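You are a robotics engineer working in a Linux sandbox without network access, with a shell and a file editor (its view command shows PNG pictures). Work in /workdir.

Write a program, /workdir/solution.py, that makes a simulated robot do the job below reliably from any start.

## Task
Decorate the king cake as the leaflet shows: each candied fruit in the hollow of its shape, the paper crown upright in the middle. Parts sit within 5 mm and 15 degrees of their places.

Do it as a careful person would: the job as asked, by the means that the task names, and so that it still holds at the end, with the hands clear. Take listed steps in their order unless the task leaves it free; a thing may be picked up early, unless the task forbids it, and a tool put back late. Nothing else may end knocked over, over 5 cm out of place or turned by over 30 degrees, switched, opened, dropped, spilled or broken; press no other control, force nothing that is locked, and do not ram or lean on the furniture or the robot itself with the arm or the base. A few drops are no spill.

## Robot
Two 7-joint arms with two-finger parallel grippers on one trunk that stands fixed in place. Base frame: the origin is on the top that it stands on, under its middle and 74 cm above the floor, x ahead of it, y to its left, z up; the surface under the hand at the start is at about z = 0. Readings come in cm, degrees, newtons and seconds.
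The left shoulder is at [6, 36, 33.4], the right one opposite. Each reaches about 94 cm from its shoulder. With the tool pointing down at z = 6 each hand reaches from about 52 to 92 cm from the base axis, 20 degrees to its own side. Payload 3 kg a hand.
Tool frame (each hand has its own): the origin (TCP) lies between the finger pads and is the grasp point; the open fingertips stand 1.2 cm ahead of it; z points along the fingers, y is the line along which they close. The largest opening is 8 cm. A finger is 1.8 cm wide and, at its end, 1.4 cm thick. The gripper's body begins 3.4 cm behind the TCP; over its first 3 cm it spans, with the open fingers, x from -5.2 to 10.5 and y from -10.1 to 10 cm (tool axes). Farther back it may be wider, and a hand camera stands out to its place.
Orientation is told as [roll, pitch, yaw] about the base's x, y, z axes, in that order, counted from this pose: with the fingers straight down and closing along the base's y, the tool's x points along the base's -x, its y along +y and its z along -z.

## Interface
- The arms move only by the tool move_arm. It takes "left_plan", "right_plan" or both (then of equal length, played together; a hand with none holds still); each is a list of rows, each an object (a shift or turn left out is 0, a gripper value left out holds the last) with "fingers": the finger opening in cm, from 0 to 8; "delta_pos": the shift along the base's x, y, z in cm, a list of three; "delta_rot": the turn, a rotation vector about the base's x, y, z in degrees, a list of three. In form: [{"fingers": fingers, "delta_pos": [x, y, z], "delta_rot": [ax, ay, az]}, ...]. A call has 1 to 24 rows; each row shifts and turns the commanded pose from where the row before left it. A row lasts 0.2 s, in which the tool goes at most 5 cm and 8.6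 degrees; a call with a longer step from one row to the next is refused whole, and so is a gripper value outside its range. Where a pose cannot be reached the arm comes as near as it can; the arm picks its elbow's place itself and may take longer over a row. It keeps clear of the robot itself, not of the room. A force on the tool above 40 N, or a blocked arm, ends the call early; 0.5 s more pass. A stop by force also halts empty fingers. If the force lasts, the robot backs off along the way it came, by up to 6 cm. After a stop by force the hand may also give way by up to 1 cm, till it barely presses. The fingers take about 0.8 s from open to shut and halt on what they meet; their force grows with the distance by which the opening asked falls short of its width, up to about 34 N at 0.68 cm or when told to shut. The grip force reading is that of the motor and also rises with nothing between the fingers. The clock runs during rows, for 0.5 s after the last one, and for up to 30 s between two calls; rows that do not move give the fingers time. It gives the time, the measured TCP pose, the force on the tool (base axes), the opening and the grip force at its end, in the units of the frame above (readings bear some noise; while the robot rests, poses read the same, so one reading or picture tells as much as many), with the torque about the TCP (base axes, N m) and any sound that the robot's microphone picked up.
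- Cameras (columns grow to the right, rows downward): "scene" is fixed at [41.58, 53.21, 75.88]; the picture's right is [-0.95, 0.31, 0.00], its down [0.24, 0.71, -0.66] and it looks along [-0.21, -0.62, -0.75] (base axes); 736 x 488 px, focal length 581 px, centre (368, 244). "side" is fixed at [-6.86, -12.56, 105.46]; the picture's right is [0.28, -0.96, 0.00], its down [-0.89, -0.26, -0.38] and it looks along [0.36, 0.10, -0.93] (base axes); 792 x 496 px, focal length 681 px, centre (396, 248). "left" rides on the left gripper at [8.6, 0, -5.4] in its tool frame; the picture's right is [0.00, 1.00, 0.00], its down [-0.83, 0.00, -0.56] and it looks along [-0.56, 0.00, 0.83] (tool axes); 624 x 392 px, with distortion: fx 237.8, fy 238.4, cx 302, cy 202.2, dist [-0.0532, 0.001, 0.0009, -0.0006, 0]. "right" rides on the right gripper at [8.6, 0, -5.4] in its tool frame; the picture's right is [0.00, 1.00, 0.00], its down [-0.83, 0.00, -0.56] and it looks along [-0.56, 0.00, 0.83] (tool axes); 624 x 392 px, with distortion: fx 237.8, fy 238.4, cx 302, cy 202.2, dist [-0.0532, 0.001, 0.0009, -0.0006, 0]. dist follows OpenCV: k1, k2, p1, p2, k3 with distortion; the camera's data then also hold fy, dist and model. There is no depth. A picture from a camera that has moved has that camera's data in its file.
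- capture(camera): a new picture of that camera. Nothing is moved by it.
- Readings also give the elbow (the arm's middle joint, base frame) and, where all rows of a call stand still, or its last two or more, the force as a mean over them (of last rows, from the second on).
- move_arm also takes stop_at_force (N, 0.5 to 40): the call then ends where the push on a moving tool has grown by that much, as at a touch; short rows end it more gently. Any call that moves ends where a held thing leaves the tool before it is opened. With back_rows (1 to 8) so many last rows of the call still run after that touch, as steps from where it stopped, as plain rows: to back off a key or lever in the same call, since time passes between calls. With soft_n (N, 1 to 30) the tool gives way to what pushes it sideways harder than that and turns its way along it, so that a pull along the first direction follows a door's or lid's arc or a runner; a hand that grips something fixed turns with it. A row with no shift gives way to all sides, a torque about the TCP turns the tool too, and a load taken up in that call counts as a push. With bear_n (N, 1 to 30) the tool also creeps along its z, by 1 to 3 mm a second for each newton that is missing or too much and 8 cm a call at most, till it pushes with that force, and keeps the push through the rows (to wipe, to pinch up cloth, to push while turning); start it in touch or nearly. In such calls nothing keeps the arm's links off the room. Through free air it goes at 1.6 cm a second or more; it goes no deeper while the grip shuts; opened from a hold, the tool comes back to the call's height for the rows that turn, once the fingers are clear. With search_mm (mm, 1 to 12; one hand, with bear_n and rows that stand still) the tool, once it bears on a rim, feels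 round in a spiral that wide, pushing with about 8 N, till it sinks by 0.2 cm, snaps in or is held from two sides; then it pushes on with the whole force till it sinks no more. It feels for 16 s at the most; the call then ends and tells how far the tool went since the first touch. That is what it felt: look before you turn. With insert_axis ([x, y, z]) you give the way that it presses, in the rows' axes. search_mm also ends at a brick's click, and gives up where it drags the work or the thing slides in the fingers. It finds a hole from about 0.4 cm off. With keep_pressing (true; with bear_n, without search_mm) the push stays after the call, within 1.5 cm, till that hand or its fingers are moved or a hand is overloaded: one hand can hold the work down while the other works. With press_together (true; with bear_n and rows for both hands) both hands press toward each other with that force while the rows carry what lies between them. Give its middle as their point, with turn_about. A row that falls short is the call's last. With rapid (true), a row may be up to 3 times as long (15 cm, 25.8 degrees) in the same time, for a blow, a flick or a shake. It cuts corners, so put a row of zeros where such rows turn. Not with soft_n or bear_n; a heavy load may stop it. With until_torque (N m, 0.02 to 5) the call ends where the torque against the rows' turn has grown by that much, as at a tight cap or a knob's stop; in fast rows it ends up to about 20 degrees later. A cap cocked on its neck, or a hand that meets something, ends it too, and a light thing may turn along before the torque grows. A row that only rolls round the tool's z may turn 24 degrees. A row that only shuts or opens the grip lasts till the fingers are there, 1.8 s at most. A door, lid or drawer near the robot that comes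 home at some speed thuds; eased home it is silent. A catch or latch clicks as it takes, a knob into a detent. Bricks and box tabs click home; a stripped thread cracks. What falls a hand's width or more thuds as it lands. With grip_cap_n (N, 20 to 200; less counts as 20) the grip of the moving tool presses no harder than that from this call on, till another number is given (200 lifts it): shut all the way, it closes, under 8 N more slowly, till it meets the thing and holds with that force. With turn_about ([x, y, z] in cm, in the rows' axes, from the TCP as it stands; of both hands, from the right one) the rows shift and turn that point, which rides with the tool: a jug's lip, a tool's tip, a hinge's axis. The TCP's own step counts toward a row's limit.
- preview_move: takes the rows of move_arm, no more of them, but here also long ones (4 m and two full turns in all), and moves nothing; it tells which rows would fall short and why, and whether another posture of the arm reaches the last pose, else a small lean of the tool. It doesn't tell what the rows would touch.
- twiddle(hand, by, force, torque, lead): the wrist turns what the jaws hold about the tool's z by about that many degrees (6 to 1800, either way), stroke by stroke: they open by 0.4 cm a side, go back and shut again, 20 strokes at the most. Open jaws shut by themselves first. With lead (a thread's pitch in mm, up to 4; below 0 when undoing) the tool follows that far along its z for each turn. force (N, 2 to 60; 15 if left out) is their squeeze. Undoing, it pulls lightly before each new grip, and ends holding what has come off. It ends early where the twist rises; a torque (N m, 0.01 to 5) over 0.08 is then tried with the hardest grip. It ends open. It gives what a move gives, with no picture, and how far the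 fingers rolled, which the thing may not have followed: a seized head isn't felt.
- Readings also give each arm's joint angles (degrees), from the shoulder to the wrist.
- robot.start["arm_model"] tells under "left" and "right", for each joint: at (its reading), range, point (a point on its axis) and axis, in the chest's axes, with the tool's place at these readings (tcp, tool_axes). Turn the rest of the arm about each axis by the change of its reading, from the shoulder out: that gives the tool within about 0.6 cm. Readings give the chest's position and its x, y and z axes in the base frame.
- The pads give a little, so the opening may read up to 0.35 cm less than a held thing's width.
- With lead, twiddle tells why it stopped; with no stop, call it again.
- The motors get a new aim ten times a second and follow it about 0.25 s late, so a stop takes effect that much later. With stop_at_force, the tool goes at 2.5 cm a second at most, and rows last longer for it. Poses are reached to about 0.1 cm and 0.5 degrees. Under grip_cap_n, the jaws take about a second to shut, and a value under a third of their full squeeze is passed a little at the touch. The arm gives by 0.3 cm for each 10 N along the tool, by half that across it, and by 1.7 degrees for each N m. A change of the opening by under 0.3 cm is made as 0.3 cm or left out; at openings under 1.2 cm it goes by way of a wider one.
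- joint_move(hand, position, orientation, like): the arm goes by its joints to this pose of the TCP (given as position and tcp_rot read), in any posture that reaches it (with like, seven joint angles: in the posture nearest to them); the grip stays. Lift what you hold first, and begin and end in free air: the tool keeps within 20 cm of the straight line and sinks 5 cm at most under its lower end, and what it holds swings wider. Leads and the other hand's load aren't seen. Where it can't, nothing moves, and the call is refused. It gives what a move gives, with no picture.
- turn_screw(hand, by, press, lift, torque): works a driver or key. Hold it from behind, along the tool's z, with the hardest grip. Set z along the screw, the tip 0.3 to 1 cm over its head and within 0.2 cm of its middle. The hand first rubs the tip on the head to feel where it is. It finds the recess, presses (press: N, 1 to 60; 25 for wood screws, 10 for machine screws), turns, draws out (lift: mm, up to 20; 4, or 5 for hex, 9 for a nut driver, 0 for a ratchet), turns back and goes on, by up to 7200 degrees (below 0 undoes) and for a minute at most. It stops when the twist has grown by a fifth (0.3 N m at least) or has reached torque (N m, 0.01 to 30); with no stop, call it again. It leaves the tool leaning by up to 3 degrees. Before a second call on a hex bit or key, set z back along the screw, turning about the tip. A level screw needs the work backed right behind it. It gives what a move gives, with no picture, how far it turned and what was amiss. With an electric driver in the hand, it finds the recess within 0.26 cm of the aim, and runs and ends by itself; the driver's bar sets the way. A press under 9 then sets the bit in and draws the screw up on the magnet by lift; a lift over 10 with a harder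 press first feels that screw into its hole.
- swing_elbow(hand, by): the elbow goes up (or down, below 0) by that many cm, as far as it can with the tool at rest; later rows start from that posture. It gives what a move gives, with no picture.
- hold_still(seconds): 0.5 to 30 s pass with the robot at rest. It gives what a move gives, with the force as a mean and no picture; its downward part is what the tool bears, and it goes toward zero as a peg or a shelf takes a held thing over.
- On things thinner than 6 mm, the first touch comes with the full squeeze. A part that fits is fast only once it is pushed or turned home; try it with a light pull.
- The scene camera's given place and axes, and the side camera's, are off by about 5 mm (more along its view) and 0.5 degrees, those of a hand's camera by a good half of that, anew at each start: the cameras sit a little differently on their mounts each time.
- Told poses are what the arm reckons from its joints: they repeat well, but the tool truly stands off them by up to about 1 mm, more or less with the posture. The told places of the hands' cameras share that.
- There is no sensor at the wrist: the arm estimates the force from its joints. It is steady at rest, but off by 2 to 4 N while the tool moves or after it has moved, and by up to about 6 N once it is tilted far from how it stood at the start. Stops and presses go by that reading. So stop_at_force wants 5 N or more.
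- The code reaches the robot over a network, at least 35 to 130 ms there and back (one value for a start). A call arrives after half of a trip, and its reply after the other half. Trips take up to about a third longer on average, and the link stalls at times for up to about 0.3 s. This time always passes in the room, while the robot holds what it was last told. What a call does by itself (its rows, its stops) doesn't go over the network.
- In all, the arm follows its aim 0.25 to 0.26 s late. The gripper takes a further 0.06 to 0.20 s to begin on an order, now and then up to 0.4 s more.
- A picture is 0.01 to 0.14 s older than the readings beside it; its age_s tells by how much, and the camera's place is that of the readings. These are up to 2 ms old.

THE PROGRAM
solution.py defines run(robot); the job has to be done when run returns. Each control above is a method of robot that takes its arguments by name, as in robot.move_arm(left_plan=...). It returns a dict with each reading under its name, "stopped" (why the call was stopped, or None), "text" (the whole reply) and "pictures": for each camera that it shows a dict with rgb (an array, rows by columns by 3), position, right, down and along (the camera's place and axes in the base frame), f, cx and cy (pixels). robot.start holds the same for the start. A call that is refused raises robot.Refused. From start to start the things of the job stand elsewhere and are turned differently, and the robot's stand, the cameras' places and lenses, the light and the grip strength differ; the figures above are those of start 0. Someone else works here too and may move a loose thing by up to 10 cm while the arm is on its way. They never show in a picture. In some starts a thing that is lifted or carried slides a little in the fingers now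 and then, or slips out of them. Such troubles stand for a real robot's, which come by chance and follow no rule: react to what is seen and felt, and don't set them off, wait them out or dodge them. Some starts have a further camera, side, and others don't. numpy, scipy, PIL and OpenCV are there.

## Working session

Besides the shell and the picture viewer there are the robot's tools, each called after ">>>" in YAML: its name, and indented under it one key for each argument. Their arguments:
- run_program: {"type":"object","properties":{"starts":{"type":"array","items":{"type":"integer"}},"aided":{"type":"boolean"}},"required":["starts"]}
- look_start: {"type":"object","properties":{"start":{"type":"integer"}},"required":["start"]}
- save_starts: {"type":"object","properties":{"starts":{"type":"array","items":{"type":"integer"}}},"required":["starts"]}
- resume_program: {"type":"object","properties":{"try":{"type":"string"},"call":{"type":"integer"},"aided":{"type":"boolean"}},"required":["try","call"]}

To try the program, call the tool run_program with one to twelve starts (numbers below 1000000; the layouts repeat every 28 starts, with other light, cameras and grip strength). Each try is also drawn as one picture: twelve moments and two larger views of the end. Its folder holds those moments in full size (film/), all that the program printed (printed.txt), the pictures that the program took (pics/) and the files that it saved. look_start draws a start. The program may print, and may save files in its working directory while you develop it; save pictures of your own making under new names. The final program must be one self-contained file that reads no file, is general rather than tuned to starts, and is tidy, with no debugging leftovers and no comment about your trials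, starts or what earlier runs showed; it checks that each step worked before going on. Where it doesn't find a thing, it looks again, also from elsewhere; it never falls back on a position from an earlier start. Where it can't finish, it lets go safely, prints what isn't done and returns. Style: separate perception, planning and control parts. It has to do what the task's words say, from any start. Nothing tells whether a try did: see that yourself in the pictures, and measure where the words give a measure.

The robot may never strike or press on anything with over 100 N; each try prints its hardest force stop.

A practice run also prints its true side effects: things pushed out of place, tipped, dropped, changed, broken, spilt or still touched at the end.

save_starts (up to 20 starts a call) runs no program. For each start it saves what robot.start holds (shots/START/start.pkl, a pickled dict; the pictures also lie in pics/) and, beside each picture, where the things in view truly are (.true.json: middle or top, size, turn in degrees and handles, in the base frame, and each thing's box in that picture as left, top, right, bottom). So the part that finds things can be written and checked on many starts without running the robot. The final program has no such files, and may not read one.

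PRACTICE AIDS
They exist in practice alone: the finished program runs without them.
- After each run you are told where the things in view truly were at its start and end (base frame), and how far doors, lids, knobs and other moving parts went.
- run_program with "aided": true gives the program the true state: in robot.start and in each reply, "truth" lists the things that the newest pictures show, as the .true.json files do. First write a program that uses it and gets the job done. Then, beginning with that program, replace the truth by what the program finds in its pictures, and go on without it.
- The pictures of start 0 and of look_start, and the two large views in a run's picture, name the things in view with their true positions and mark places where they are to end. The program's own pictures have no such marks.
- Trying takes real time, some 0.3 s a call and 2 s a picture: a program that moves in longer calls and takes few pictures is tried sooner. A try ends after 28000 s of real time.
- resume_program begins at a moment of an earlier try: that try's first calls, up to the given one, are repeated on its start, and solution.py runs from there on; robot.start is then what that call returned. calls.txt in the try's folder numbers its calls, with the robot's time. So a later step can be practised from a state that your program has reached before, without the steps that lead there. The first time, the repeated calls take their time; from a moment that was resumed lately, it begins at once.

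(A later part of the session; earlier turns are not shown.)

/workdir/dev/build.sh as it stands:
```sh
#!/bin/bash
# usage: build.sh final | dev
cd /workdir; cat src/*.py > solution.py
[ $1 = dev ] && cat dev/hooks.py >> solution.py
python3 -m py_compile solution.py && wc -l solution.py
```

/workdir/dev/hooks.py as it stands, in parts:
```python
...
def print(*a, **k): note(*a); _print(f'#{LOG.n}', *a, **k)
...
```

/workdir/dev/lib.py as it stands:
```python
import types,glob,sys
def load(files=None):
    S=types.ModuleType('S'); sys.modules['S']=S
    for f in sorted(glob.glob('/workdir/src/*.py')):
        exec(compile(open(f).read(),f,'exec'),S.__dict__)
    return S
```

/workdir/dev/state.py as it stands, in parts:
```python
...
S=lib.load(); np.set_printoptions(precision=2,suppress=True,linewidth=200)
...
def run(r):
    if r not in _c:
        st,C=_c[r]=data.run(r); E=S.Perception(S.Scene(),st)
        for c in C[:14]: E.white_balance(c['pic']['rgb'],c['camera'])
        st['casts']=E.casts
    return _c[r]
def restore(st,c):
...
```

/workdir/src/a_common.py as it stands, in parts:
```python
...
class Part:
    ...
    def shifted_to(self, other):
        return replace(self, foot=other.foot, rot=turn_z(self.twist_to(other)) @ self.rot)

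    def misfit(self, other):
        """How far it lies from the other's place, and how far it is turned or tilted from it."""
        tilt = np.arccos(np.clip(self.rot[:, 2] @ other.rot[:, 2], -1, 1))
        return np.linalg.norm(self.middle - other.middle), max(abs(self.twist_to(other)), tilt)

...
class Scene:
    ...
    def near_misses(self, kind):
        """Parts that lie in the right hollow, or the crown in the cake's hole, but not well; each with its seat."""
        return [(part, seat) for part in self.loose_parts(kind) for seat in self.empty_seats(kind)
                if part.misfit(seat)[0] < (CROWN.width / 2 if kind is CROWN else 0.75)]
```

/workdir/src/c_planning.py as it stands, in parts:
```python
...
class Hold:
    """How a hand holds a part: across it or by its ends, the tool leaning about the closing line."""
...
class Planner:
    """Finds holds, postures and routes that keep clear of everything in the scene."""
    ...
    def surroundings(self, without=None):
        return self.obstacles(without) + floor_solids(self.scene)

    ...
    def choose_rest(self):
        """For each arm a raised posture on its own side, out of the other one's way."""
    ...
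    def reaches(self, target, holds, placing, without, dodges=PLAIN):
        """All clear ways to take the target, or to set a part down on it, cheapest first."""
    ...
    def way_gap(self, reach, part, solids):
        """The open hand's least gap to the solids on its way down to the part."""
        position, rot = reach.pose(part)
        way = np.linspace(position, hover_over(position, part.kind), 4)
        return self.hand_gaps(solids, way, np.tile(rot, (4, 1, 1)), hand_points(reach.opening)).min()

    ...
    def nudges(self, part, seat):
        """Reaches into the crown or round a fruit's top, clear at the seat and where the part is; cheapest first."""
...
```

```bash
cd /workdir && cat dev/state.py; cat dev/ed.py; cat /tmp/fm.py; cat dev/notes.py; cat dev/hooks.py; ls runs | tail -12
```

```text
import sys,time,pickle; sys.path.insert(0,'/workdir/dev')
import lib,data,cv2,numpy as np
from dataclasses import replace
S=lib.load(); np.set_printoptions(precision=2,suppress=True,linewidth=200)
K={'candied orange':S.ORANGE,'candied cherry':S.CHERRY,'candied fig':S.FIG,'candied pumpkin strip':S.STRIP,'paper crown':S.CROWN}
N={k.name:k for k in S.LEAFLET_STEPS}
def tpart(t):
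    k=K[t['name']]; return S.Part(k,np.array([*t['centre'][:2],t['foot_top_z'][0]]),S.turn_z(np.radians(t['yaw'])))
_c={}
def run(r):
    if r not in _c:
        st,C=_c[r]=data.run(r); E=S.Perception(S.Scene(),st)
        for c in C[:14]: E.white_balance(c['pic']['rgb'],c['camera'])
        st['casts']=E.casts
    return _c[r]
def restore(st,c):
    s=c['scene']; sc=S.Scene()
    if s['cake']: sc.put_cake(S.Flat(*s['cake']))
    sc.parts=[S.Part(N[n],f.copy(),R.copy(),d) for n,f,R,d in s['parts']]; sc.dishes=[S.Flat(*d) for d in s['dishes']]; sc.leaflets=[S.Flat(*d) for d in s['leaflets']]
    sc.far_edge,sc.right_edge,sc.left_edge=s['edges']; E=S.Perception(sc,st)
    for k,v in s['corr'].items(): E.corrections[k][:]=v
    if 'casts' in s: E.casts.update({k:list(v) for k,v in s['casts'].items()})
    elif 'casts' in st: E.casts={k:list(v) for k,v in st['casts'].items()}
    E.loads={h:S.Part(N[n],f,R) for h,(n,f,R) in s['loads'].items()}
    return sc,E,(E.view(c['pic'],c['camera'],c['read']) if 'pic' in c else None)
def at(r,n):
    st,C=run(r); c=next(c for c in C if c['n']>=n); return (c,)+restore(st,c)
def image(v,z=1.): return cv2.resize(np.uint8(S.colours(v.logs[0])+.5)[:,:,::-1].copy(),None,fx=z,fy=z,interpolation=cv2.INTER_CUBIC)
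def dots(im,v,P,z=1.,col=(255,255,0)):
    for u in v.project(P): cv2.circle(im,tuple(np.int32((u+.5)*z)),1,col,-1)
def crop(v,point,outlines=(),text='',half=75,z=2,gain=1):
    im=cv2.convertScaleAbs(image(v,z),alpha=gain)
    for o,col in zip(outlines,[(255,255,0),(255,0,255),(0,255,0)]*9): dots(im,v,o,z,col)
    im=cv2.getRectSubPix(im,(int(2*half*z),)*2,tuple(np.clip(v.project(point),0,[623,391])*z))
    for i,t in enumerate(text.split('\n')): cv2.putText(im,t,(2,14+15*i),0,.45,(0,255,255))
    return im
def sheet(ims,cols=4,path='/workdir/dev/t.png'):
    ims=list(ims); cols=min(cols,len(ims))
    while len(ims)%cols: ims.append(ims[0]*0)
    cv2.imwrite(path,np.vstack([np.hstack(ims[i:i+cols]) for i in range(0,len(ims),cols)]))
def sub(path, old, new):
    s=open(path).read(); assert s.count(old)==1,(path,old,s.count(old)); open(path,'w').write(s.replace(old,new))
def cut(path, start, end, new):
    s=open(path).read(); assert s.count(start)==1,(path,start,s.count(start)); i=s.index(start); j=s.index(end,i+1) if end else len(s); open(path,'w').write(s[:i]+new+s[j:])
A='/workdir/src/a_common.py'; B='/workdir/src/b_perception.py'; C='/workdir/src/c_planning.py'; D='/workdir/src/d_control.py'; J='/workdir/src/e_job.py'
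import sys,time; sys.path.insert(0,'/workdir/dev')
from state import *
def scene(r,n):
    st,C=data.run(r); c=next(c for c in C if c['n']>=n); sc,E,v=restore(st,c); P=S.Planner(st,sc); P.choose_rest(); return sc,P
def best(P,sc,part,n=1):
    t0=time.time(); out=[]
    for t in P.options([part],sc.empty_seats(part.kind),dict(P.rest)):
        h=t.pick.hold; sk=np.degrees(S.wrap(np.arctan2(t.pick.tool[1,1],t.pick.tool[0,1])-np.pi/2,np.pi))
        out.append(f"{t.part.kind.name[:3]}{'' if t.seat in sc.seats else '>spot'} {h.hand[0]}{h.lean_degrees:+d}{'E'*h.by_ends} sk{sk:.0f} c{t.cost:.0f}/{t.hardest:.0f}")
        if len(out)>=n: break
    return ' '.join(out) or 'NONE',round(time.time()-t0)
OLD=S.DODGES
NEW=OLD+tuple(S.Dodge(c,sl,0,sg*sk) for c,sl,sk in ((5.,1.7,35),(8.,2.1,50)) for sg in (1,-1))
for r,n,cases in (('039_start199',76,[(19.8,30.1,38),(18.0,31.2,-49),(18.0,31.2,0),(18.0,31.2,40),(18.0,31.2,90)]),('044_start213',68,[(16.8,24.7,22),(16.8,24.7,70),(16.8,24.7,110),(16.8,24.7,150)])):
    sc,P=scene(r,n); part=min(sc.loose_parts(S.ORANGE),key=lambda p:p.foot[0])
    for x,y,a in cases:
        part.foot=np.array([x,y,.4]); part.rot=S.turn_z(np.radians(a)); s=f'{r} {x,y,a}'
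        for D in (OLD,NEW): S.DODGES=D; s+=' | %s (%ds)'%best(P,sc,part)
        print(s,flush=True)
import pickle,sys,glob
for r in sorted(sum([glob.glob('/workdir/runs/'+a) for a in sys.argv[1:]],[])):
    D=pickle.load(open(r+'/log.pkl','rb')); print('==',r[14:],end='')
    for n,t in D['notes']:
        print(('\n#%d '%n if t[:4] not in ('grip','off ','held') else ' | ')+t,end='')
    print()


# ---------------- development hooks (never part of the final program) ----------------
import pickle, sys, time, traceback
np.set_printoptions(precision=2, suppress=True, linewidth=200)
KINDS = {'candied orange': ORANGE, 'candied cherry': CHERRY, 'candied fig': FIG, 'candied pumpkin strip': STRIP, 'paper crown': CROWN}

class Logged:
    def __init__(s, robot):
        s.r = robot; s.start = robot.start; s.Refused = robot.Refused; s.n = 0; s.log = []; s.last = robot.start; s.truth = robot.start.get('truth'); s.notes = []
    def __getattr__(s, name):
        def call(**kw):
            stack = [f.name for f in traceback.extract_stack()[:-1] if not f.name.startswith(('<', '_'))]
            s.n += 1
            try: r = getattr(s.r, name)(**kw)
            except s.Refused as e:
                s.log.append(dict(n=s.n, name=name, kw=kw, stack=stack, refused=str(e))); raise
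            if name != 'capture': s.last = r
            else: s.truth = r.get('truth')
            e = dict(n=s.n, name=name, kw=kw, stack=stack, truth=r.get('truth'), read={k: v for k, v in s.last.items() if k not in ('pictures', 'truth', 'arm_model')})
            if name == 'capture': e['cam'] = {k: v for k, v in r['pictures'][kw['camera']].items() if k != 'rgb'}
            e['scene'] = _snap(); s.log.append(e)
            return r
        return call

def true_part(t):
    c = np.array(t['centre'], float); k = KINDS[t['name']]
    return Part(k, c - k.height / 2 * UP, turn_z(np.radians(t['yaw'])))

def _traced(cls, name, show):
    plain = getattr(cls, name)
    def f(self, *a, **k):
        r = plain(self, *a, **k); show(self, r, *a); return r
    setattr(cls, name, f)
def note(*a, **k): LOG.notes.append((LOG.n, ' '.join(str(x) for x in a)))
_print = print
def print(*a, **k): note(*a); _print(f'#{LOG.n}', *a, **k)
_traced(Job, 'choose_transfer', lambda j, t, k: note('no transfer' if t is None else f"{t.part.kind.name[:6]}{'' if t.seat in j.scene.seats else '>spot'} {t.pick.hold.hand[0]}{t.pick.hold.lean_degrees:+d}{'E' * t.pick.hold.by_ends} c{t.cost:.0f} {t.part.foot[:2]}"))
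_traced(Hands, 'grip_gently', lambda h, r, hand, k, w: note(f"grip {h.opening(hand)} {h.squeeze(hand)}N"))
def _placed(j, r, hand, seat, reach, watch):
    p = j.scene.parts[-1]; note('off', p.middle - seat.middle, round(np.degrees(p.misfit(seat)[1])))
_traced(Job, 'set_down', _placed)
_traced(Job, 'examine', lambda j, r, p: print('examined', p.kind.name, p in j.scene.parts, *[np.round(x, 2) for x in min(p.misfit(s) for s in j.scene.seats)]))
_traced(Job, 'nudge', lambda j, r, p, s: print('nudged', p.kind.name))
def _held(e, r, view, pose, load):
    if r is not load: note('held', None if r is None else r.middle - load.middle)
_traced(Perception, 'measure_held', _held)
def _survey(j, r):
    s = j.scene; note('cake', s.cake.xy, round(np.degrees(s.cake.yaw), 1), 'dishes', len(s.dishes), 'leaflet', len(s.leaflets), 'edges', np.array([s.far_edge, s.right_edge, s.left_edge]) - s.cake.xy[[0, 1, 1]], 'parts', len(s.parts), j.planner.working_hands)
_traced(Job, 'survey', _survey)
def _snap():
    s = JOB.scene
    return dict(parts=[(p.kind.name, p.foot.copy(), p.rot.copy(), p.doubt) for p in s.parts], cake=s.cake and (s.cake.xy.copy(), s.cake.yaw), dishes=[(d.xy, d.yaw) for d in s.dishes], leaflets=[(d.xy, d.yaw) for d in s.leaflets],
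                edges=(s.far_edge, s.right_edge, s.left_edge), casts={k: [np.median(v, 0)] * len(v) for k, v in JOB.eyes.casts.items() if v}, corr={k: v.copy() for k, v in JOB.eyes.corrections.items()}, loads={h: (p.kind.name, p.foot.copy(), p.rot.copy()) for h, p in JOB.loads.items()})

def run(robot):
    global LOG, JOB
    LOG = Logged(robot); t0 = time.process_time()
    JOB = Job(LOG)
    try: JOB.run()
    except Exception: traceback.print_exc(file=sys.stdout)
    finally:
        print('pics', sum(e['name'] == 'capture' for e in LOG.log), 'cpu', round(time.process_time() - t0), 'sim', LOG.last['time_s'])
        pickle.dump(dict(log=LOG.log, notes=LOG.notes, end=_snap(), start={k: v for k, v in robot.start.items() if k != 'pictures'}), open('log.pkl', 'wb'))
042_start213
043_start213
044_start213
044_start87
045_start213
046_start70
046_start78
046_start80
046_start84
047_start59
047_start73
047_start74
```

```bash
cd /workdir && python3 dev/notes.py '047_start*' | grep -v "no hand gets" | cut -c1-220; for s in 59 73 74; do grep -c "no hand gets" runs/047_start$s/printed.txt; grep "no hand gets" runs/047_start$s/printed.txt | awk '{print $1, $NF}' | uniq -c; done
```

```text
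== 047_start59
#32 cake [33.69  1.94] 0.4 dishes 2 leaflet 1 edges [ 39.31 -60.94  45.06] parts 13 ['left', 'right']
#32 orange l-20 c12 [ 33.83 -26.27] | grip 1.85 12.6N | held [-0.1   0.   -0.13]
#56 examined orange True 0.31 0.16 | off [ 0.13 -0.28  0.  ] 9
#56 orange l+10 c15 [32.71 27.79] | grip 1.84 13.3N | held [ 0.1  -0.    0.14] | off [0.1 0.1 0. ] 5
#75 pumpki>spot l+30 c5 [27.55 26.06] | grip 1.41 14.4N | off [ 0.09 -0.04  0.  ] 0
#93 orange>spot l+42 c19 [19.77 30.11] | grip 2.04 22.9N | held [-0.09  0.   -0.13] | held [ 0.43 -0.    0.64] | off [-0.12  0.05  0.  ] 5
#113 orange r-20 c6 [ 33.57 -38.01] | grip 1.8 8.2N | off [-0.14  0.02  0.  ] 3
#133 pumpki r+0 c1 [ 39.74 -25.97] | grip 1.39 14.4N | off [-0.03  0.03  0.  ] 0
#151 pumpki r+0 c1 [43.78 21.91] | grip 1.39 14.2N
#172 examined pumpkin strip True 0.5 0.0 | off [-0.17  0.47  0.  ] 0
#172 fig l+0 c1 [ 33.67 -19.51] | grip 2.45 11.9N | off [ 0.1  -0.29  0.  ] 0
#190 fig l+42 c7 [21.59 23.96] | grip 2.47 10.1N | off [0.03 0.12 0.  ] 0
#208 fig r+0 c1 [ 39.21 -19.69] | grip 2.45 10.6N | off [ 0.09 -0.24  0.  ] 0
#227 cherry l-10 c2 [ 28.05 -26.63] | grip 1.8 9.2N | off [ 0.03 -0.05  0.  ] 0
#247 cherry l+30 c5 [30.32 34.2 ] | grip 1.8 9.2N | off [-0.03  0.1   0.  ] 0
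#265 cherry l+42 c7 [25.15 32.01] | grip 1.82 12.5N | off [0.03 0.04 0.  ] 0
#289 examined orange True 0.37 0.16
#292 examined pumpkin strip True 0.49 0.02
#292 paper  r+30 c14 [  9.1  -14.83] | grip 4.91 20.3N | off [0.  0.1 0. ] 0
#317 examined orange True 0.41 0.14
#320 examined pumpkin strip True 0.4 0.02
#323 examined fig True 0.18 0.0
#327 examined orange True 0.34 0.14
#330 examined pumpkin strip True 0.45 0.02
#331 Not done: 2 x pumpkin strip.
#331 pics 125 cpu 64 sim 472.8
== 047_start73
#31 cake [33.68 -3.03] 0.2 dishes 2 leaflet 1 edges [ 39.32 -59.97  52.03] parts 12 ['left', 'right']
#31 orange r+20 c12 [ 35.41 -30.67] | grip 1.89 8.0N | held [ 0.25 -0.    0.35] | off [-0.07  0.11  0.  ] 7
#49 orange r+0 c12 [28.47 18.95] | grip 2.21 19.1N | held [-0.29  0.   -0.4 ] | held [0.12 0.   0.18]
#69 examined orange True 0.21 0.43 | off [0.1  0.19 0.  ] 25 | grip 1.54 1.8N
#82 examined orange True 0.16 0.23
#82 nudged orange | grip 1.47 1.9N
#94 examined orange True 0.2 0.15
#94 nudged orange
#94 orange>spot l+42 c18 [16.66 24.71] | grip 1.86 7.9N | held [ 0.32 -0.    0.43] | off [-0.09 -0.04  0.  ] 0
#113 orange l+0 c2 [38.59 26.93] | grip 1.89 7.7N | off [0.   0.01 0.  ] 7
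#135 pumpki r+0 c1 [ 41.15 -30.59] | grip 1.44 6.2N | off [0.   0.09 0.  ] 0
#153 pumpki l+30 c6 [22.99 18.77] | grip 1.41 6.9N
#174 examined pumpkin strip True 0.52 0.0 | off [-0.3   0.42  0.  ] 0
#174 fig l+10 c2 [ 35.47 -23.82] | grip 2.56 9.7N | off [ 0.07 -0.38  0.  ] 0
#192 fig l+30 c7 [16.76 18.34] | grip 2.59 9.3N | off [0.   0.03 0.  ] 0
#210 fig r+10 c3 [ 41.1  -24.06] | grip 2.59 10.9N | off [ 0.03 -0.07  0.  ] 0
#229 cherry r+20 c5 [27.87 25.77] | grip 1.95 8.4N | off [0. 0. 0.] 0
#246 cherry r+30 c7 [22.37 25.03] | grip 1.92 8.5N | off [0.   0.04 0.  ] 0
#264 cherry l-20 c4 [ 29.56 -30.59] | grip 1.92 7.5N | held [0.16 0.   0.2 ] | off [-0.05 -0.17  0.  ] 0
#289 examined pumpkin strip True 0.49 0.02
#289 paper  r+0 c7 [ 49.64 -41.9 ] | grip 5.38 2.2N | off [-0.04 -0.04  0.  ] 0
#313 examined pumpkin strip True 0.53 0.0
#317 examined pumpkin strip True 0.52 0.01
#318 Not done: 2 x pumpkin strip.
#318 pics 117 cpu 49 sim 422.4
== 047_start74
#34 cake [28.74  6.94] 0.5 dishes 2 leaflet 1 edges [ 39.26 -59.94  52.06] parts 12 ['left', 'right']
#34 orange r+10 c13 [ 31.49 -22.33] | grip 1.89 8.2N | held [0.36 0.   0.52] | off [ 0.27 -0.22  0.  ] 4
#53 orange l+30 c15 [32.92 26.9 ] | grip 1.89 6.7N | held [ 0.18 -0.    0.25] | held [ 0.1  -0.    0.13] | off [0.   0.04 0.  ] 7
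#72 orange l+42 c12 [21.58 33.66] | grip 1.89 6.5N | off [0. 0. 0.] 0
#90 pumpki l+30 c8 [27.37 27.24] | grip 1.43 5.2N
#110 examined pumpkin strip True 0.63 0.0 | off [-0.38  0.5   0.  ] 0
#110 fig r+0 c2 [ 38.27 -16.99] | grip 2.6 9.6N | off [ 0.06 -0.1   0.  ] 0
#129 fig r+0 c2 [ 32.9  -15.72] | grip 2.6 8.7N | off [-0.12 -0.15  0.  ] 0
#147 cherry>spot l+30 c5 [27.25 33.57] | grip 1.95 7.7N | off [ 0.   -0.04  0.  ] 0
#166 fig l+50 c10 [21.2  27.21] | grip 2.6 8.6N | off [-0.07  0.11  0.  ] 0
#184 cherry l+10 c3 [ 25.79 -21.02] | grip 1.95 7.3N | off [0.   0.07 0.  ] 0
#202 cherry l+20 c3 [32.9  33.72] | grip 1.92 8.0N | off [0. 0. 0.] 0
#220 cherry l+20 c5 [28.7  46.97] | grip 1.92 7.7N | off [ 0.   -0.03  0.  ] 0
#243 examined orange True 0.47 0.08
#246 examined pumpkin strip True 0.61 0.0
#246 paper >spot r+42 c8 [ 24.29 -39.63] | grip 5.42 2.2N | off [ 0.01 -0.05  0.  ] 0
#266 paper  l+30 c11 [28.75 31.89] | grip 5.21 4.8N | off [-0.04  0.04  0.  ] 0
#291 examined orange True 0.46 0.09
#294 examined pumpkin strip True 0.61 0.0
#299 examined orange True 0.53 0.07
#302 examined pumpkin strip True 0.61 0.02
#303 Not done: 1 x orange.
#303 Not done: 3 x pumpkin strip.
#303 pics 116 cpu 76 sim 451.6
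54
     12 #172 strip.
     14 #292 strip.
     14 #323 orange.
     14 #323 strip.
40
     12 #174 strip.
     14 #289 strip.
     14 #313 strip.
69
     13 #110 strip.
     14 #246 orange.
     14 #246 strip.
     14 #294 orange.
     14 #294 strip.
```

```bash
cd /workdir && dev/build.sh final && cat > /tmp/nd.py <<'EOF'
import sys,time; sys.path.insert(0,'/workdir/dev')
from state import *
def scene(r,n):
    st,C=data.run(r); c=next(c for c in C if c['n']>=n); sc,E,v=restore(st,c); P=S.Planner(st,sc); P.choose_rest(); return sc,P
for r,n in (('047_start59',174),('047_start59',324),('047_start73',176),('047_start74',112),('047_start74',248),('047_start74',296)):
    sc,P=scene(r,n)
    for kind in S.FRUITS:
        for part,seat in sc.near_misses(kind):
            solids=P.surroundings(part)
            holds=[S.Hold(h,l) for h in S.HANDS for l in (0,10,-10)]
            a=P.reaches(seat,holds,False,part,S.SNUG)
            b=P.reaches(seat,holds,True,part,S.SNUG)
            print(r,n,kind.name,part.misfit(seat),'take',len(a),'place',len(b),'nudges',len(P.nudges(part,seat)))
            for x in b[:3]: print('    place',x.hold,x.tcp,x.cost)
            for x in a[:3]: print('    take',x.hold,x.tcp,x.cost,P.way_gap(x,seat.shifted_to(part),solids))
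EOF
OMP_NUM_THREADS=1 python3 /tmp/nd.py
```

```text
2075 solution.py
047_start59 174 pumpkin strip (np.float64(0.4989985585780059), np.float64(2.1073424255447017e-08)) take 0 place 11 nudges 0
    place Hold(hand='right', lean_degrees=0, by_ends=False) [0.  0.  2.2] 2.2500000172263968
    place Hold(hand='left', lean_degrees=10, by_ends=False) [-0.02 -0.    2.34] 2.410090785132024
    place Hold(hand='left', lean_degrees=-10, by_ends=False) [-0.02 -0.    2.34] 2.4100926441412795
047_start59 324 orange (np.float64(0.40502992217010614), np.float64(0.13652937410500732)) take 0 place 0 nudges 0
047_start59 324 pumpkin strip (np.float64(0.4022963947701804), np.float64(0.018878173756556205)) take 0 place 3 nudges 0
    place Hold(hand='right', lean_degrees=10, by_ends=False) [0.02 0.   2.74] 4.3018771810977094
    place Hold(hand='left', lean_degrees=-10, by_ends=False) [0.02 0.   2.74] 5.762147827841629
    place Hold(hand='right', lean_degrees=-10, by_ends=False) [0.02 0.   2.74] 7.690629524516469
047_start73 176 pumpkin strip (np.float64(0.5167183000816777), np.float64(2.580956827951785e-08)) take 0 place 12 nudges 0
    place Hold(hand='left', lean_degrees=0, by_ends=False) [0.  0.  2.2] 2.2500000002548437
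    place Hold(hand='left', lean_degrees=0, by_ends=False) [0.  0.  2.2] 2.2500000057037552
    place Hold(hand='right', lean_degrees=0, by_ends=False) [0.  0.  2.2] 2.2500000130786826
047_start74 112 pumpkin strip (np.float64(0.6270904444750856), np.float64(8.881784197001252e-16)) take 0 place 7 nudges 0
    place Hold(hand='right', lean_degrees=-10, by_ends=False) [-0.02  0.    2.34] 3.1770717194854408
    place Hold(hand='left', lean_degrees=10, by_ends=False) [-0.02  0.    2.34] 3.844104196739628
    place Hold(hand='left', lean_degrees=-10, by_ends=False) [-0.02  0.    2.34] 3.84823607138393
047_start74 248 orange (np.float64(0.47462912157354864), np.float64(0.08437952187013686)) take 0 place 0 nudges 0
047_start74 248 pumpkin strip (np.float64(0.6147993706311591), np.float64(8.881784197001252e-16)) take 0 place 0 nudges 0
047_start74 296 orange (np.float64(0.45931419035784876), np.float64(0.0854500308967141)) take 0 place 0 nudges 0
047_start74 296 pumpkin strip (np.float64(0.609226185233134), np.float64(8.881784197001252e-16)) take 0 place 0 nudges 0
```

```bash
cd /workdir && ls runs/047_start73 runs/047_start73/film | head -40; ls dev; sed -n 1,543p src/b_perception.py | sed -n 250,543p
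```

```text
runs/047_start73:
calls.txt
film
film.png
log.pkl
pics
printed.txt
solution.py

runs/047_start73/film:
00_0s.png
01_19s.png
02_45s.png
03_68s.png
04_93s.png
05_119s.png
06_142s.png
07_179s.png
08_225s.png
09_282s.png
10_355s.png
11_422s.png
__pycache__
body.py
build.sh
calib.py
cam.py
cases.py
data.py
dbg1.py
dbg2.py
dbg3.py
dbg4.py
dbg5.py
e1.py
e2.py
e3.py
e4.py
e5.py
e6.py
e7.py
e8.py
e9.py
ed.py
f1.txt
f2.txt
feas.py
figs.py
gexp.py
gexp2.py
gexp3.py
gexp4.py
gexp5.py
gexp6.py
grips.py
gx.py
hooks.py
jexp.py
kin.py
lib.py
m1.png
m2.png
mont.py
notes.py
plain.py
probe.py
refusals.py
replay.py
replay2.py
resume.py
scores.py
shape.pkl
shape.py
shape2.pkl
shape2.py
showlog.py
solution_038.py
state.py
summ.py
t.png
tile.py
top.py
tr.py
truth.py
xp.py
z.png

def hollow_rim(seat):
    rim = oval(*seat.kind.hollow)
    return seat.foot + (rim + (HOLLOW_RIM - HOLLOW_FLOOR - 0.04 * rim[:, :1] ** 2) * UP) @ seat.rot.T


def cake_hull(cake):
    outer = 2 * (HOLLOW_RING + CAKE_HALF_WIDTH)
    return cake.to_base(layered(outer, outer, [(0, 1), (3.5, 1), (5, 0.9), (CAKE_TOP, 0.75)]))


def dish_floor(dish):
    return dish.to_base(oval(DISH_SIZE[0] - 2, DISH_SIZE[1] - 2, 8) + DISH_FLOOR * UP)


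def leaflet_hull(leaflet):
    top = LEAFLET_HEIGHT * np.array([np.tan(LEAFLET_LEAN), 0, 1])
    return leaflet.to_base([share * top + [0, y, 0] for share in np.linspace(0, 1, 6)
                            for y in np.linspace(-0.52, 0.52, 9) * LEAFLET_WIDTH])


# ---- the scene ---------------------------------------------------------------------------

class Perception:
    """Keeps the scene up to date from pictures."""

    def __init__(self, scene, start):
        self.scene = scene
        self.corrections = {camera: np.zeros(6) for camera in start["pictures"]}
        self.casts = {camera: [] for camera in start["pictures"]}
        self.sightings = []     # view, point in the cake's frame and pixel, for the hand cameras' calibration

    def view(self, picture, camera, reply):
        view = View(picture, camera, self.corrections[camera], self.white_balance(picture["rgb"], camera))
        if camera in HANDS:
            position, rot = tool_pose(reply, camera)
            fingers = [position + body @ rot.T for body in finger_bodies(reply[f"{camera}_opening"])]
            view.clear[view.mask_of(fingers) > 0] = 0
            view.clear[int(0.945 * len(view.clear)):] = 0
        return view

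    def white_balance(self, rgb, camera):
        """Gains that undo the camera's colour cast, judged by the wood in its pictures so far."""
        rgb = cv2.resize(np.float32(rgb), None, fx=0.125, fy=0.125, interpolation=cv2.INTER_AREA)
        wood = rgb[(WOOD.match(rgb) > 0.3) & (rgb.max(-1) < 245) & (rgb.min(-1) > 20)]
        if len(wood) > 0.15 * rgb[..., 0].size:
            self.casts[camera].append(np.median(np.log(wood / wood[:, 1:2]), 0) - WOOD_TINT)
        return np.exp(-np.median(self.casts[camera] or [np.zeros(3)], 0))

    # ---- the table ----

    def map_table(self, views):
        """Finds the leaflet, the dishes and the table's edges in the hands' views."""
        views = [view for view in views if view.camera in HANDS]
        if self.scene.cake:
            self.find_leaflet(views)
            self.find_dishes(views)
        self.find_edges(views)

    def find_edges(self, views):
        """The table reaches as far as its top has been seen."""
        xs, ys = (np.arange(low, high, 1.0) for low, high in TABLE_SPAN)
        wood = from_above(views, grid(xs, ys), WOOD) > 0.7
        labels, count = ndimage.label(ndimage.binary_opening(wood, np.ones((4, 4))))
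        rows, columns = np.nonzero((labels > 0) & (np.bincount(labels.ravel())[labels] > 150))
        if not count or not len(rows):
            return
        self.scene.far_edge, self.scene.right_edge = xs[rows.max()], ys[columns.min()]
        if self.scene.dishes:
            beside = max(dish.to_base(oval(*DISH_SIZE, 8))[:, 1].max() for dish in self.scene.dishes)
            lane = xs[(xs > CLUTTER_FRONT + 2) & (xs < self.scene.cake.xy[0] + PLATE_RADIUS - 2)]
            bare = from_above(views, grid(lane, ys), BARE_WOOD) > 0.7
            taken = ndimage.binary_opening(~bare & (ys > beside + 1), np.ones((4, 4))).any(0)
            self.scene.left_edge = ys[taken].min(initial=ys[-1]) - 1

    def find_leaflet(self, views):
        x, y = self.scene.cake.xy
        leaflet, score = LEAFLET_PATTERN.find(views, ((x + 5, x + 35), (y - 25, y + 25)),
                                              np.radians(np.arange(-30, 31, 3)), 0.6)
        if score > 0.35:
            self.scene.leaflets = [leaflet]

    def find_dishes(self, views):
        x, y = self.scene.cake.xy
        self.scene.dishes = []
        while len(self.scene.dishes) < 2:
            dish, score = DISH_PATTERN.find(views, ((x - 22, x + 22), (y - 50, y + 50)),
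                                            np.radians(np.arange(0, 180, 6)), 0.6, self.scene.dishes)
            if score < 0.5:
                break
            self.scene.dishes.append(dish)

    def follow_dishes(self, view):
        """Finds those dishes anew that the view shows."""
        for dish in self.scene.dishes:
            if view.slant_at(np.append(dish.xy, 0)) < np.radians(35):
                others = [other for other in self.scene.dishes if other is not dish]
                seen, score = DISH_PATTERN.find([view], dish.xy[:, None] + [-12, 12],
                                                np.radians(np.arange(0, 180, 6)), 0.6, others)
                if score > 0.5 and np.abs(seen.to_base(oval(*DISH_SIZE)) - dish.to_base(oval(*DISH_SIZE))).max() > 1:
                    dish.xy, dish.yaw = seen.xy, seen.yaw

    # ---- the cake ----

    def find_cake(self, views, near=None):
        """Looks for the ring of hollows, all over the table or near a place."""
        span, yaws = TABLE_SPAN, np.radians(np.arange(-60, 60, 4))
        if near:
            span, yaws = near.xy[:, None] + [-13, 13], near.yaw + yaws / (2 if self.landmark_parts() else 1)
        cake, score = CAKE_PATTERN.find(views, span, yaws, 0.4 if near else 0.6)
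        if score > 0.2:
            self.scene.put_cake(cake)
        return score > 0.2

    def landmark_parts(self):
        return [part for part in self.scene.parts if self.scene.is_on_cake(part.foot)]

    def sight_cake(self, view, reach):
        """The empty hollows and the fruits that are in plain view: where each is expected, its shift, its score."""
        fruits = [part for part in self.landmark_parts() if part.kind is not CROWN]
        marks = [(part.middle, self.outline_of(view, part)) for part in fruits]
        marks += [(hollow_rim(seat).mean(0), Outline.of(view, [hollow_rim(seat)], CRUMB))
                  for seat in self.scene.seats[:-1] if all(part.misfit(seat)[0] > 2.5 for part in fruits)]
        found = []
        for point, outline in marks:
            if outline.share > 0.7 and view.slant_at(point) < np.radians(55):
                shift, _ = outline.best_shift(LEVEL_WAYS, reach, COARSE_BLUR)
                more, score = replace(outline, points=outline.points + shift).best_shift(LEVEL_WAYS, 0.2, FINE_BLUR)
                found.append((point, shift + more, score))
        return found

    def fit_cake(self, view, calibrate):
        """Refines the cake's pose. To calibrate, it fits the hand cameras' mounts too, to all such views."""
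        cake = self.scene.cake
        fresh = [(view, cake.to_local(point), view.project(point + shift))
                 for point, shift, score in self.sight_cake(view, 1.0) if score > FAINT_OUTLINE]
        if len(fresh) < 6:
            return False
        self.sightings = self.sightings + [fresh] if calibrate else []
        groups = [(group[0][0], np.array([s[1] for s in group]), np.array([s[2] for s in group]))
                  for group in self.sightings or [fresh]]
        mounts = [self.corrections[hand] for hand in HANDS if calibrate]

        def misses(values):
            for mount, correction in zip(mounts, values[3:].reshape(-1, 6)):
                mount[:] = correction * MOUNT_SPREAD
            pose = Flat(values[:2], values[2])
            return np.concatenate([(seen.project(pose.to_base(points)) - pixels).ravel()
                                   for seen, points, pixels in groups] + [values[3:]])

        first = np.concatenate([cake.xy, [cake.yaw], *(mount / MOUNT_SPREAD for mount in mounts)])
        best = least_squares(misses, first, loss="soft_l1").x
        self.scene.put_cake(Flat(best[:2], best[2]))
        return np.median(np.abs(misses(best))) < 1.5

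    def cake_has_moved(self, view):
        marks = self.sight_cake(view, 0.6)
        steady = [score > FAINT_OUTLINE and np.linalg.norm(shift) < 0.35 for _, shift, score in marks]
        return len(marks) >= 3 and np.mean(steady) < 0.3

    # ---- the parts ----

    def colour_of(self, part):
        if self.scene.rests_on_cake(part):
            return COLOURS_ON_CAKE.get(part.kind, part.kind.colour)
        return PALE_GOLD if part.kind is CROWN and self.scene.dish_under(part.foot) else part.kind.colour

    def outline_of(self, view, part):
        """The part's outline without what the cake hides of it."""
        outline = Outline.of(view, part.pieces(), self.colour_of(part), 96 if part.kind is CROWN else 48)
        rays, hidden = view.position - outline.points, np.zeros(len(outline.points), bool)
        for level, half_width in ((HOLLOW_RIM, CAKE_HALF_WIDTH - 1.2), (3.2, CAKE_HALF_WIDTH)):
            way = rays * np.maximum(level - outline.points[:, 2:], 0) / rays[:, 2:]
            from_middle = np.linalg.norm((outline.points + way)[:, :2] - self.scene.cake.xy, axis=1)
            hidden |= (np.linalg.norm(way[:, :2], axis=1) > 0.4) & (np.abs(from_middle - HOLLOW_RING) < half_width)
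        by_sugar = part.kind is ORANGE and self.scene.rests_on_cake(part)
        return replace(outline.only(~hidden), decoy=WHITE if by_sugar else None)

    def fit_part(self, view, part, reach, turn, ways=LEVEL_WAYS, stiffness=0.0):
        """The part, shifted and turned to where its outline fits best, and the score there."""
        coarse_turns = np.linspace(-1, 1, 2 * int(turn / 0.2 + 0.5) + 1) * min(turn, part.kind.period / 2)
        stages = ((reach, COARSE_BLUR, coarse_turns, stiffness),
                  (0.2, FINE_BLUR, np.linspace(-0.12, 0.12, 7), stiffness))
        for reach, blur, turns, stiffness in stages:
            tries = []
            for angle in turns if part.kind.period and len(turns) > 1 else [0.0]:
                turned = replace(part, rot=part.rot @ turn_z(angle))
                outline = self.outline_of(view, turned)
                if outline.share > 0.25:
                    shift, score = outline.best_shift(ways, reach, blur, stiffness)
                    tries.append((replace(turned, foot=turned.foot + shift), score))
            if not tries:
                return part, 0.0
            part, score = max(tries, key=lambda fit: fit[1])
        return part, score

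    @staticmethod
    def doubt(view, part):
        return 0.03 + 0.004 * np.linalg.norm(view.position - part.middle) / np.cos(view.slant_at(part.middle)) ** 2

    def measure(self, view, part, reach=0.8, turn=0.4):
        """Fits the part near where it is known to be and blends the result in. False if it is not there."""
        seen, score = self.fit_part(view, part, reach, turn)
        if score < FAINT_OUTLINE or not self.is_there(view, seen):
            return False
        old, new = min(part.doubt, 10) + 0.05, self.doubt(view, seen)
        weight = 1.0 if seen.misfit(part)[0] > 2 * (old + new) else old ** 2 / (old ** 2 + new ** 2)
        part.foot = part.foot + weight * (seen.foot - part.foot)
        part.rot = Rotation.from_rotvec(weight * turns_between(part.rot, seen.rot)).as_matrix() @ part.rot
        part.doubt = new * np.sqrt(weight)
        return True

    def colour_share(self, view, part):
        """How much of the part's place in the picture has its colour or is too dark to tell."""
        rgb = colours(view.blurred(FINE_BLUR)[view.mask_of(part.pieces()) & view.clear > 0])[None]
        if not rgb.size:
            return 1.0
        return self.colour_of(part).may_match(rgb).mean()

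    def is_there(self, view, part):
        return self.colour_share(view, part) > 0.3

    def is_in_sight(self, view, part):
        return (np.linalg.norm(view.position - part.middle) < 50 and view.slant_at(part.middle) < np.radians(58)
                and self.outline_of(view, part).share > 0.65)

    def spot_parts(self, view, but=None):
        """Measures the loose parts in sight anew, forgets those that are gone and adds new ones."""
        parts = self.scene.parts
        missed = [part for part in parts if part is not but and not self.scene.is_on_cake(part.foot)
                  and self.is_in_sight(view, part) and not self.measure(view, part, 0.6, 0.2)]
        covered = [cake_hull(self.scene.cake), *map(leaflet_hull, self.scene.leaflets)]
        free = view.clear & ~view.mask_of(covered + [part.points() for part in parts if part not in missed], 3)
        fresh = self.new_parts(view, CROWN, free)      # first, since its wall can pass for an orange
        free = free & ~view.mask_of([part.points() for part in missed + fresh if part.kind is CROWN], 3)
        fresh += [part for kind in FRUITS for part in self.new_parts(view, kind, free)]
        for part in missed:
            if self.colour_share(view, part) < 0.2 or any(
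                    other.kind is part.kind and other.misfit(part)[0] < part.kind.length for other in fresh):
                parts.remove(part)
        parts += fresh

    def new_parts(self, view, kind, free):
        """Parts of the kind among the blobs of its colour in the free pixels."""
        rgb = colours(view.blurred(FINE_BLUR))
        coloured = kind.colour.match(rgb) > 0.5
        if kind is CROWN:
            coloured = coloured | (PALE_GOLD.match(rgb) > 0.5) & view.mask_of(map(dish_floor, self.scene.dishes))
        mask = cv2.morphologyEx(coloured & free, cv2.MORPH_CLOSE, np.ones((5 if kind is CROWN else 3,) * 2, np.uint8))
        found = []
        for blob in cv2.findContours(mask, cv2.RETR_EXTERNAL, cv2.CHAIN_APPROX_SIMPLE)[0]:
            moments = cv2.moments(cv2.convexHull(blob))
            if moments["m00"] < 25:
                continue
            guess = self.part_at(view, kind, np.array([moments["m10"], moments["m01"]]) / moments["m00"])
            size = cv2.contourArea(cv2.convexHull(np.float32(view.project(guess.points()))))
            if not (0.3 < moments["m00"] / size < 2.5 and self.scene.is_on_table(guess.foot)
                    and self.is_in_sight(view, guess)):
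                continue
            part, score = self.fit_part(view, guess, 0.3 * kind.length, np.pi / 2)
            rivals = [other for other in self.scene.parts + found if other.kind is not kind]
            if (self.stands_out(view, part, score, coloured) and not self.scene.is_on_cake(part.foot)
                    and all(other.misfit(part)[0] > 1.2 for other in rivals + found)):
                found.append(replace(part, doubt=self.doubt(view, part)))
        return found

    def stands_out(self, view, part, score, coloured):
        """Whether the outline is clear, and the colour fills it and, round a fruit, does not go on beyond it."""
        outline = self.outline_of(view, part)
        if score < CLEAR_OUTLINE or outline.share < 0.25:
            return False
        beyond = view.project(outline.points) + 4 * outline.normals
        spill = 0.0 if part.kind is CROWN else mask_at(coloured, beyond).mean()
        fill = coloured[view.mask_of(part.pieces()) & view.clear > 0].mean()
        return score - 0.6 * spill > CLEAR_OUTLINE and fill > 0.3 and self.colour_share(view, part) > 0.45

    def part_at(self, view, kind, pixel):
        level = 0.0
        for _ in range(2):
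            middle = view.point_at(pixel, level + kind.height / 2)
            level = self.scene.level_under(middle)
        return Part(kind, middle - kind.height / 2 * UP, np.eye(3))

    def measure_held(self, view, pose, load):
        """The held part's pose in the tool frame, or None if it is not between the fingers."""
        position, rot = pose
        expected = Part(load.kind, position + rot @ load.foot, rot @ load.rot)
        across = np.cross(rot[:, 1], expected.middle - view.position)
        part, score = self.fit_part(view, expected, 1.0, 0.0, [across / np.linalg.norm(across)], stiffness=0.1)
        if score < FAINT_OUTLINE or not self.is_there(view, part):
            return None
        if part.misfit(expected)[0] < 0.15:
            return load
        return Part(load.kind, rot.T @ (part.foot - position), rot.T @ part.rot)
```

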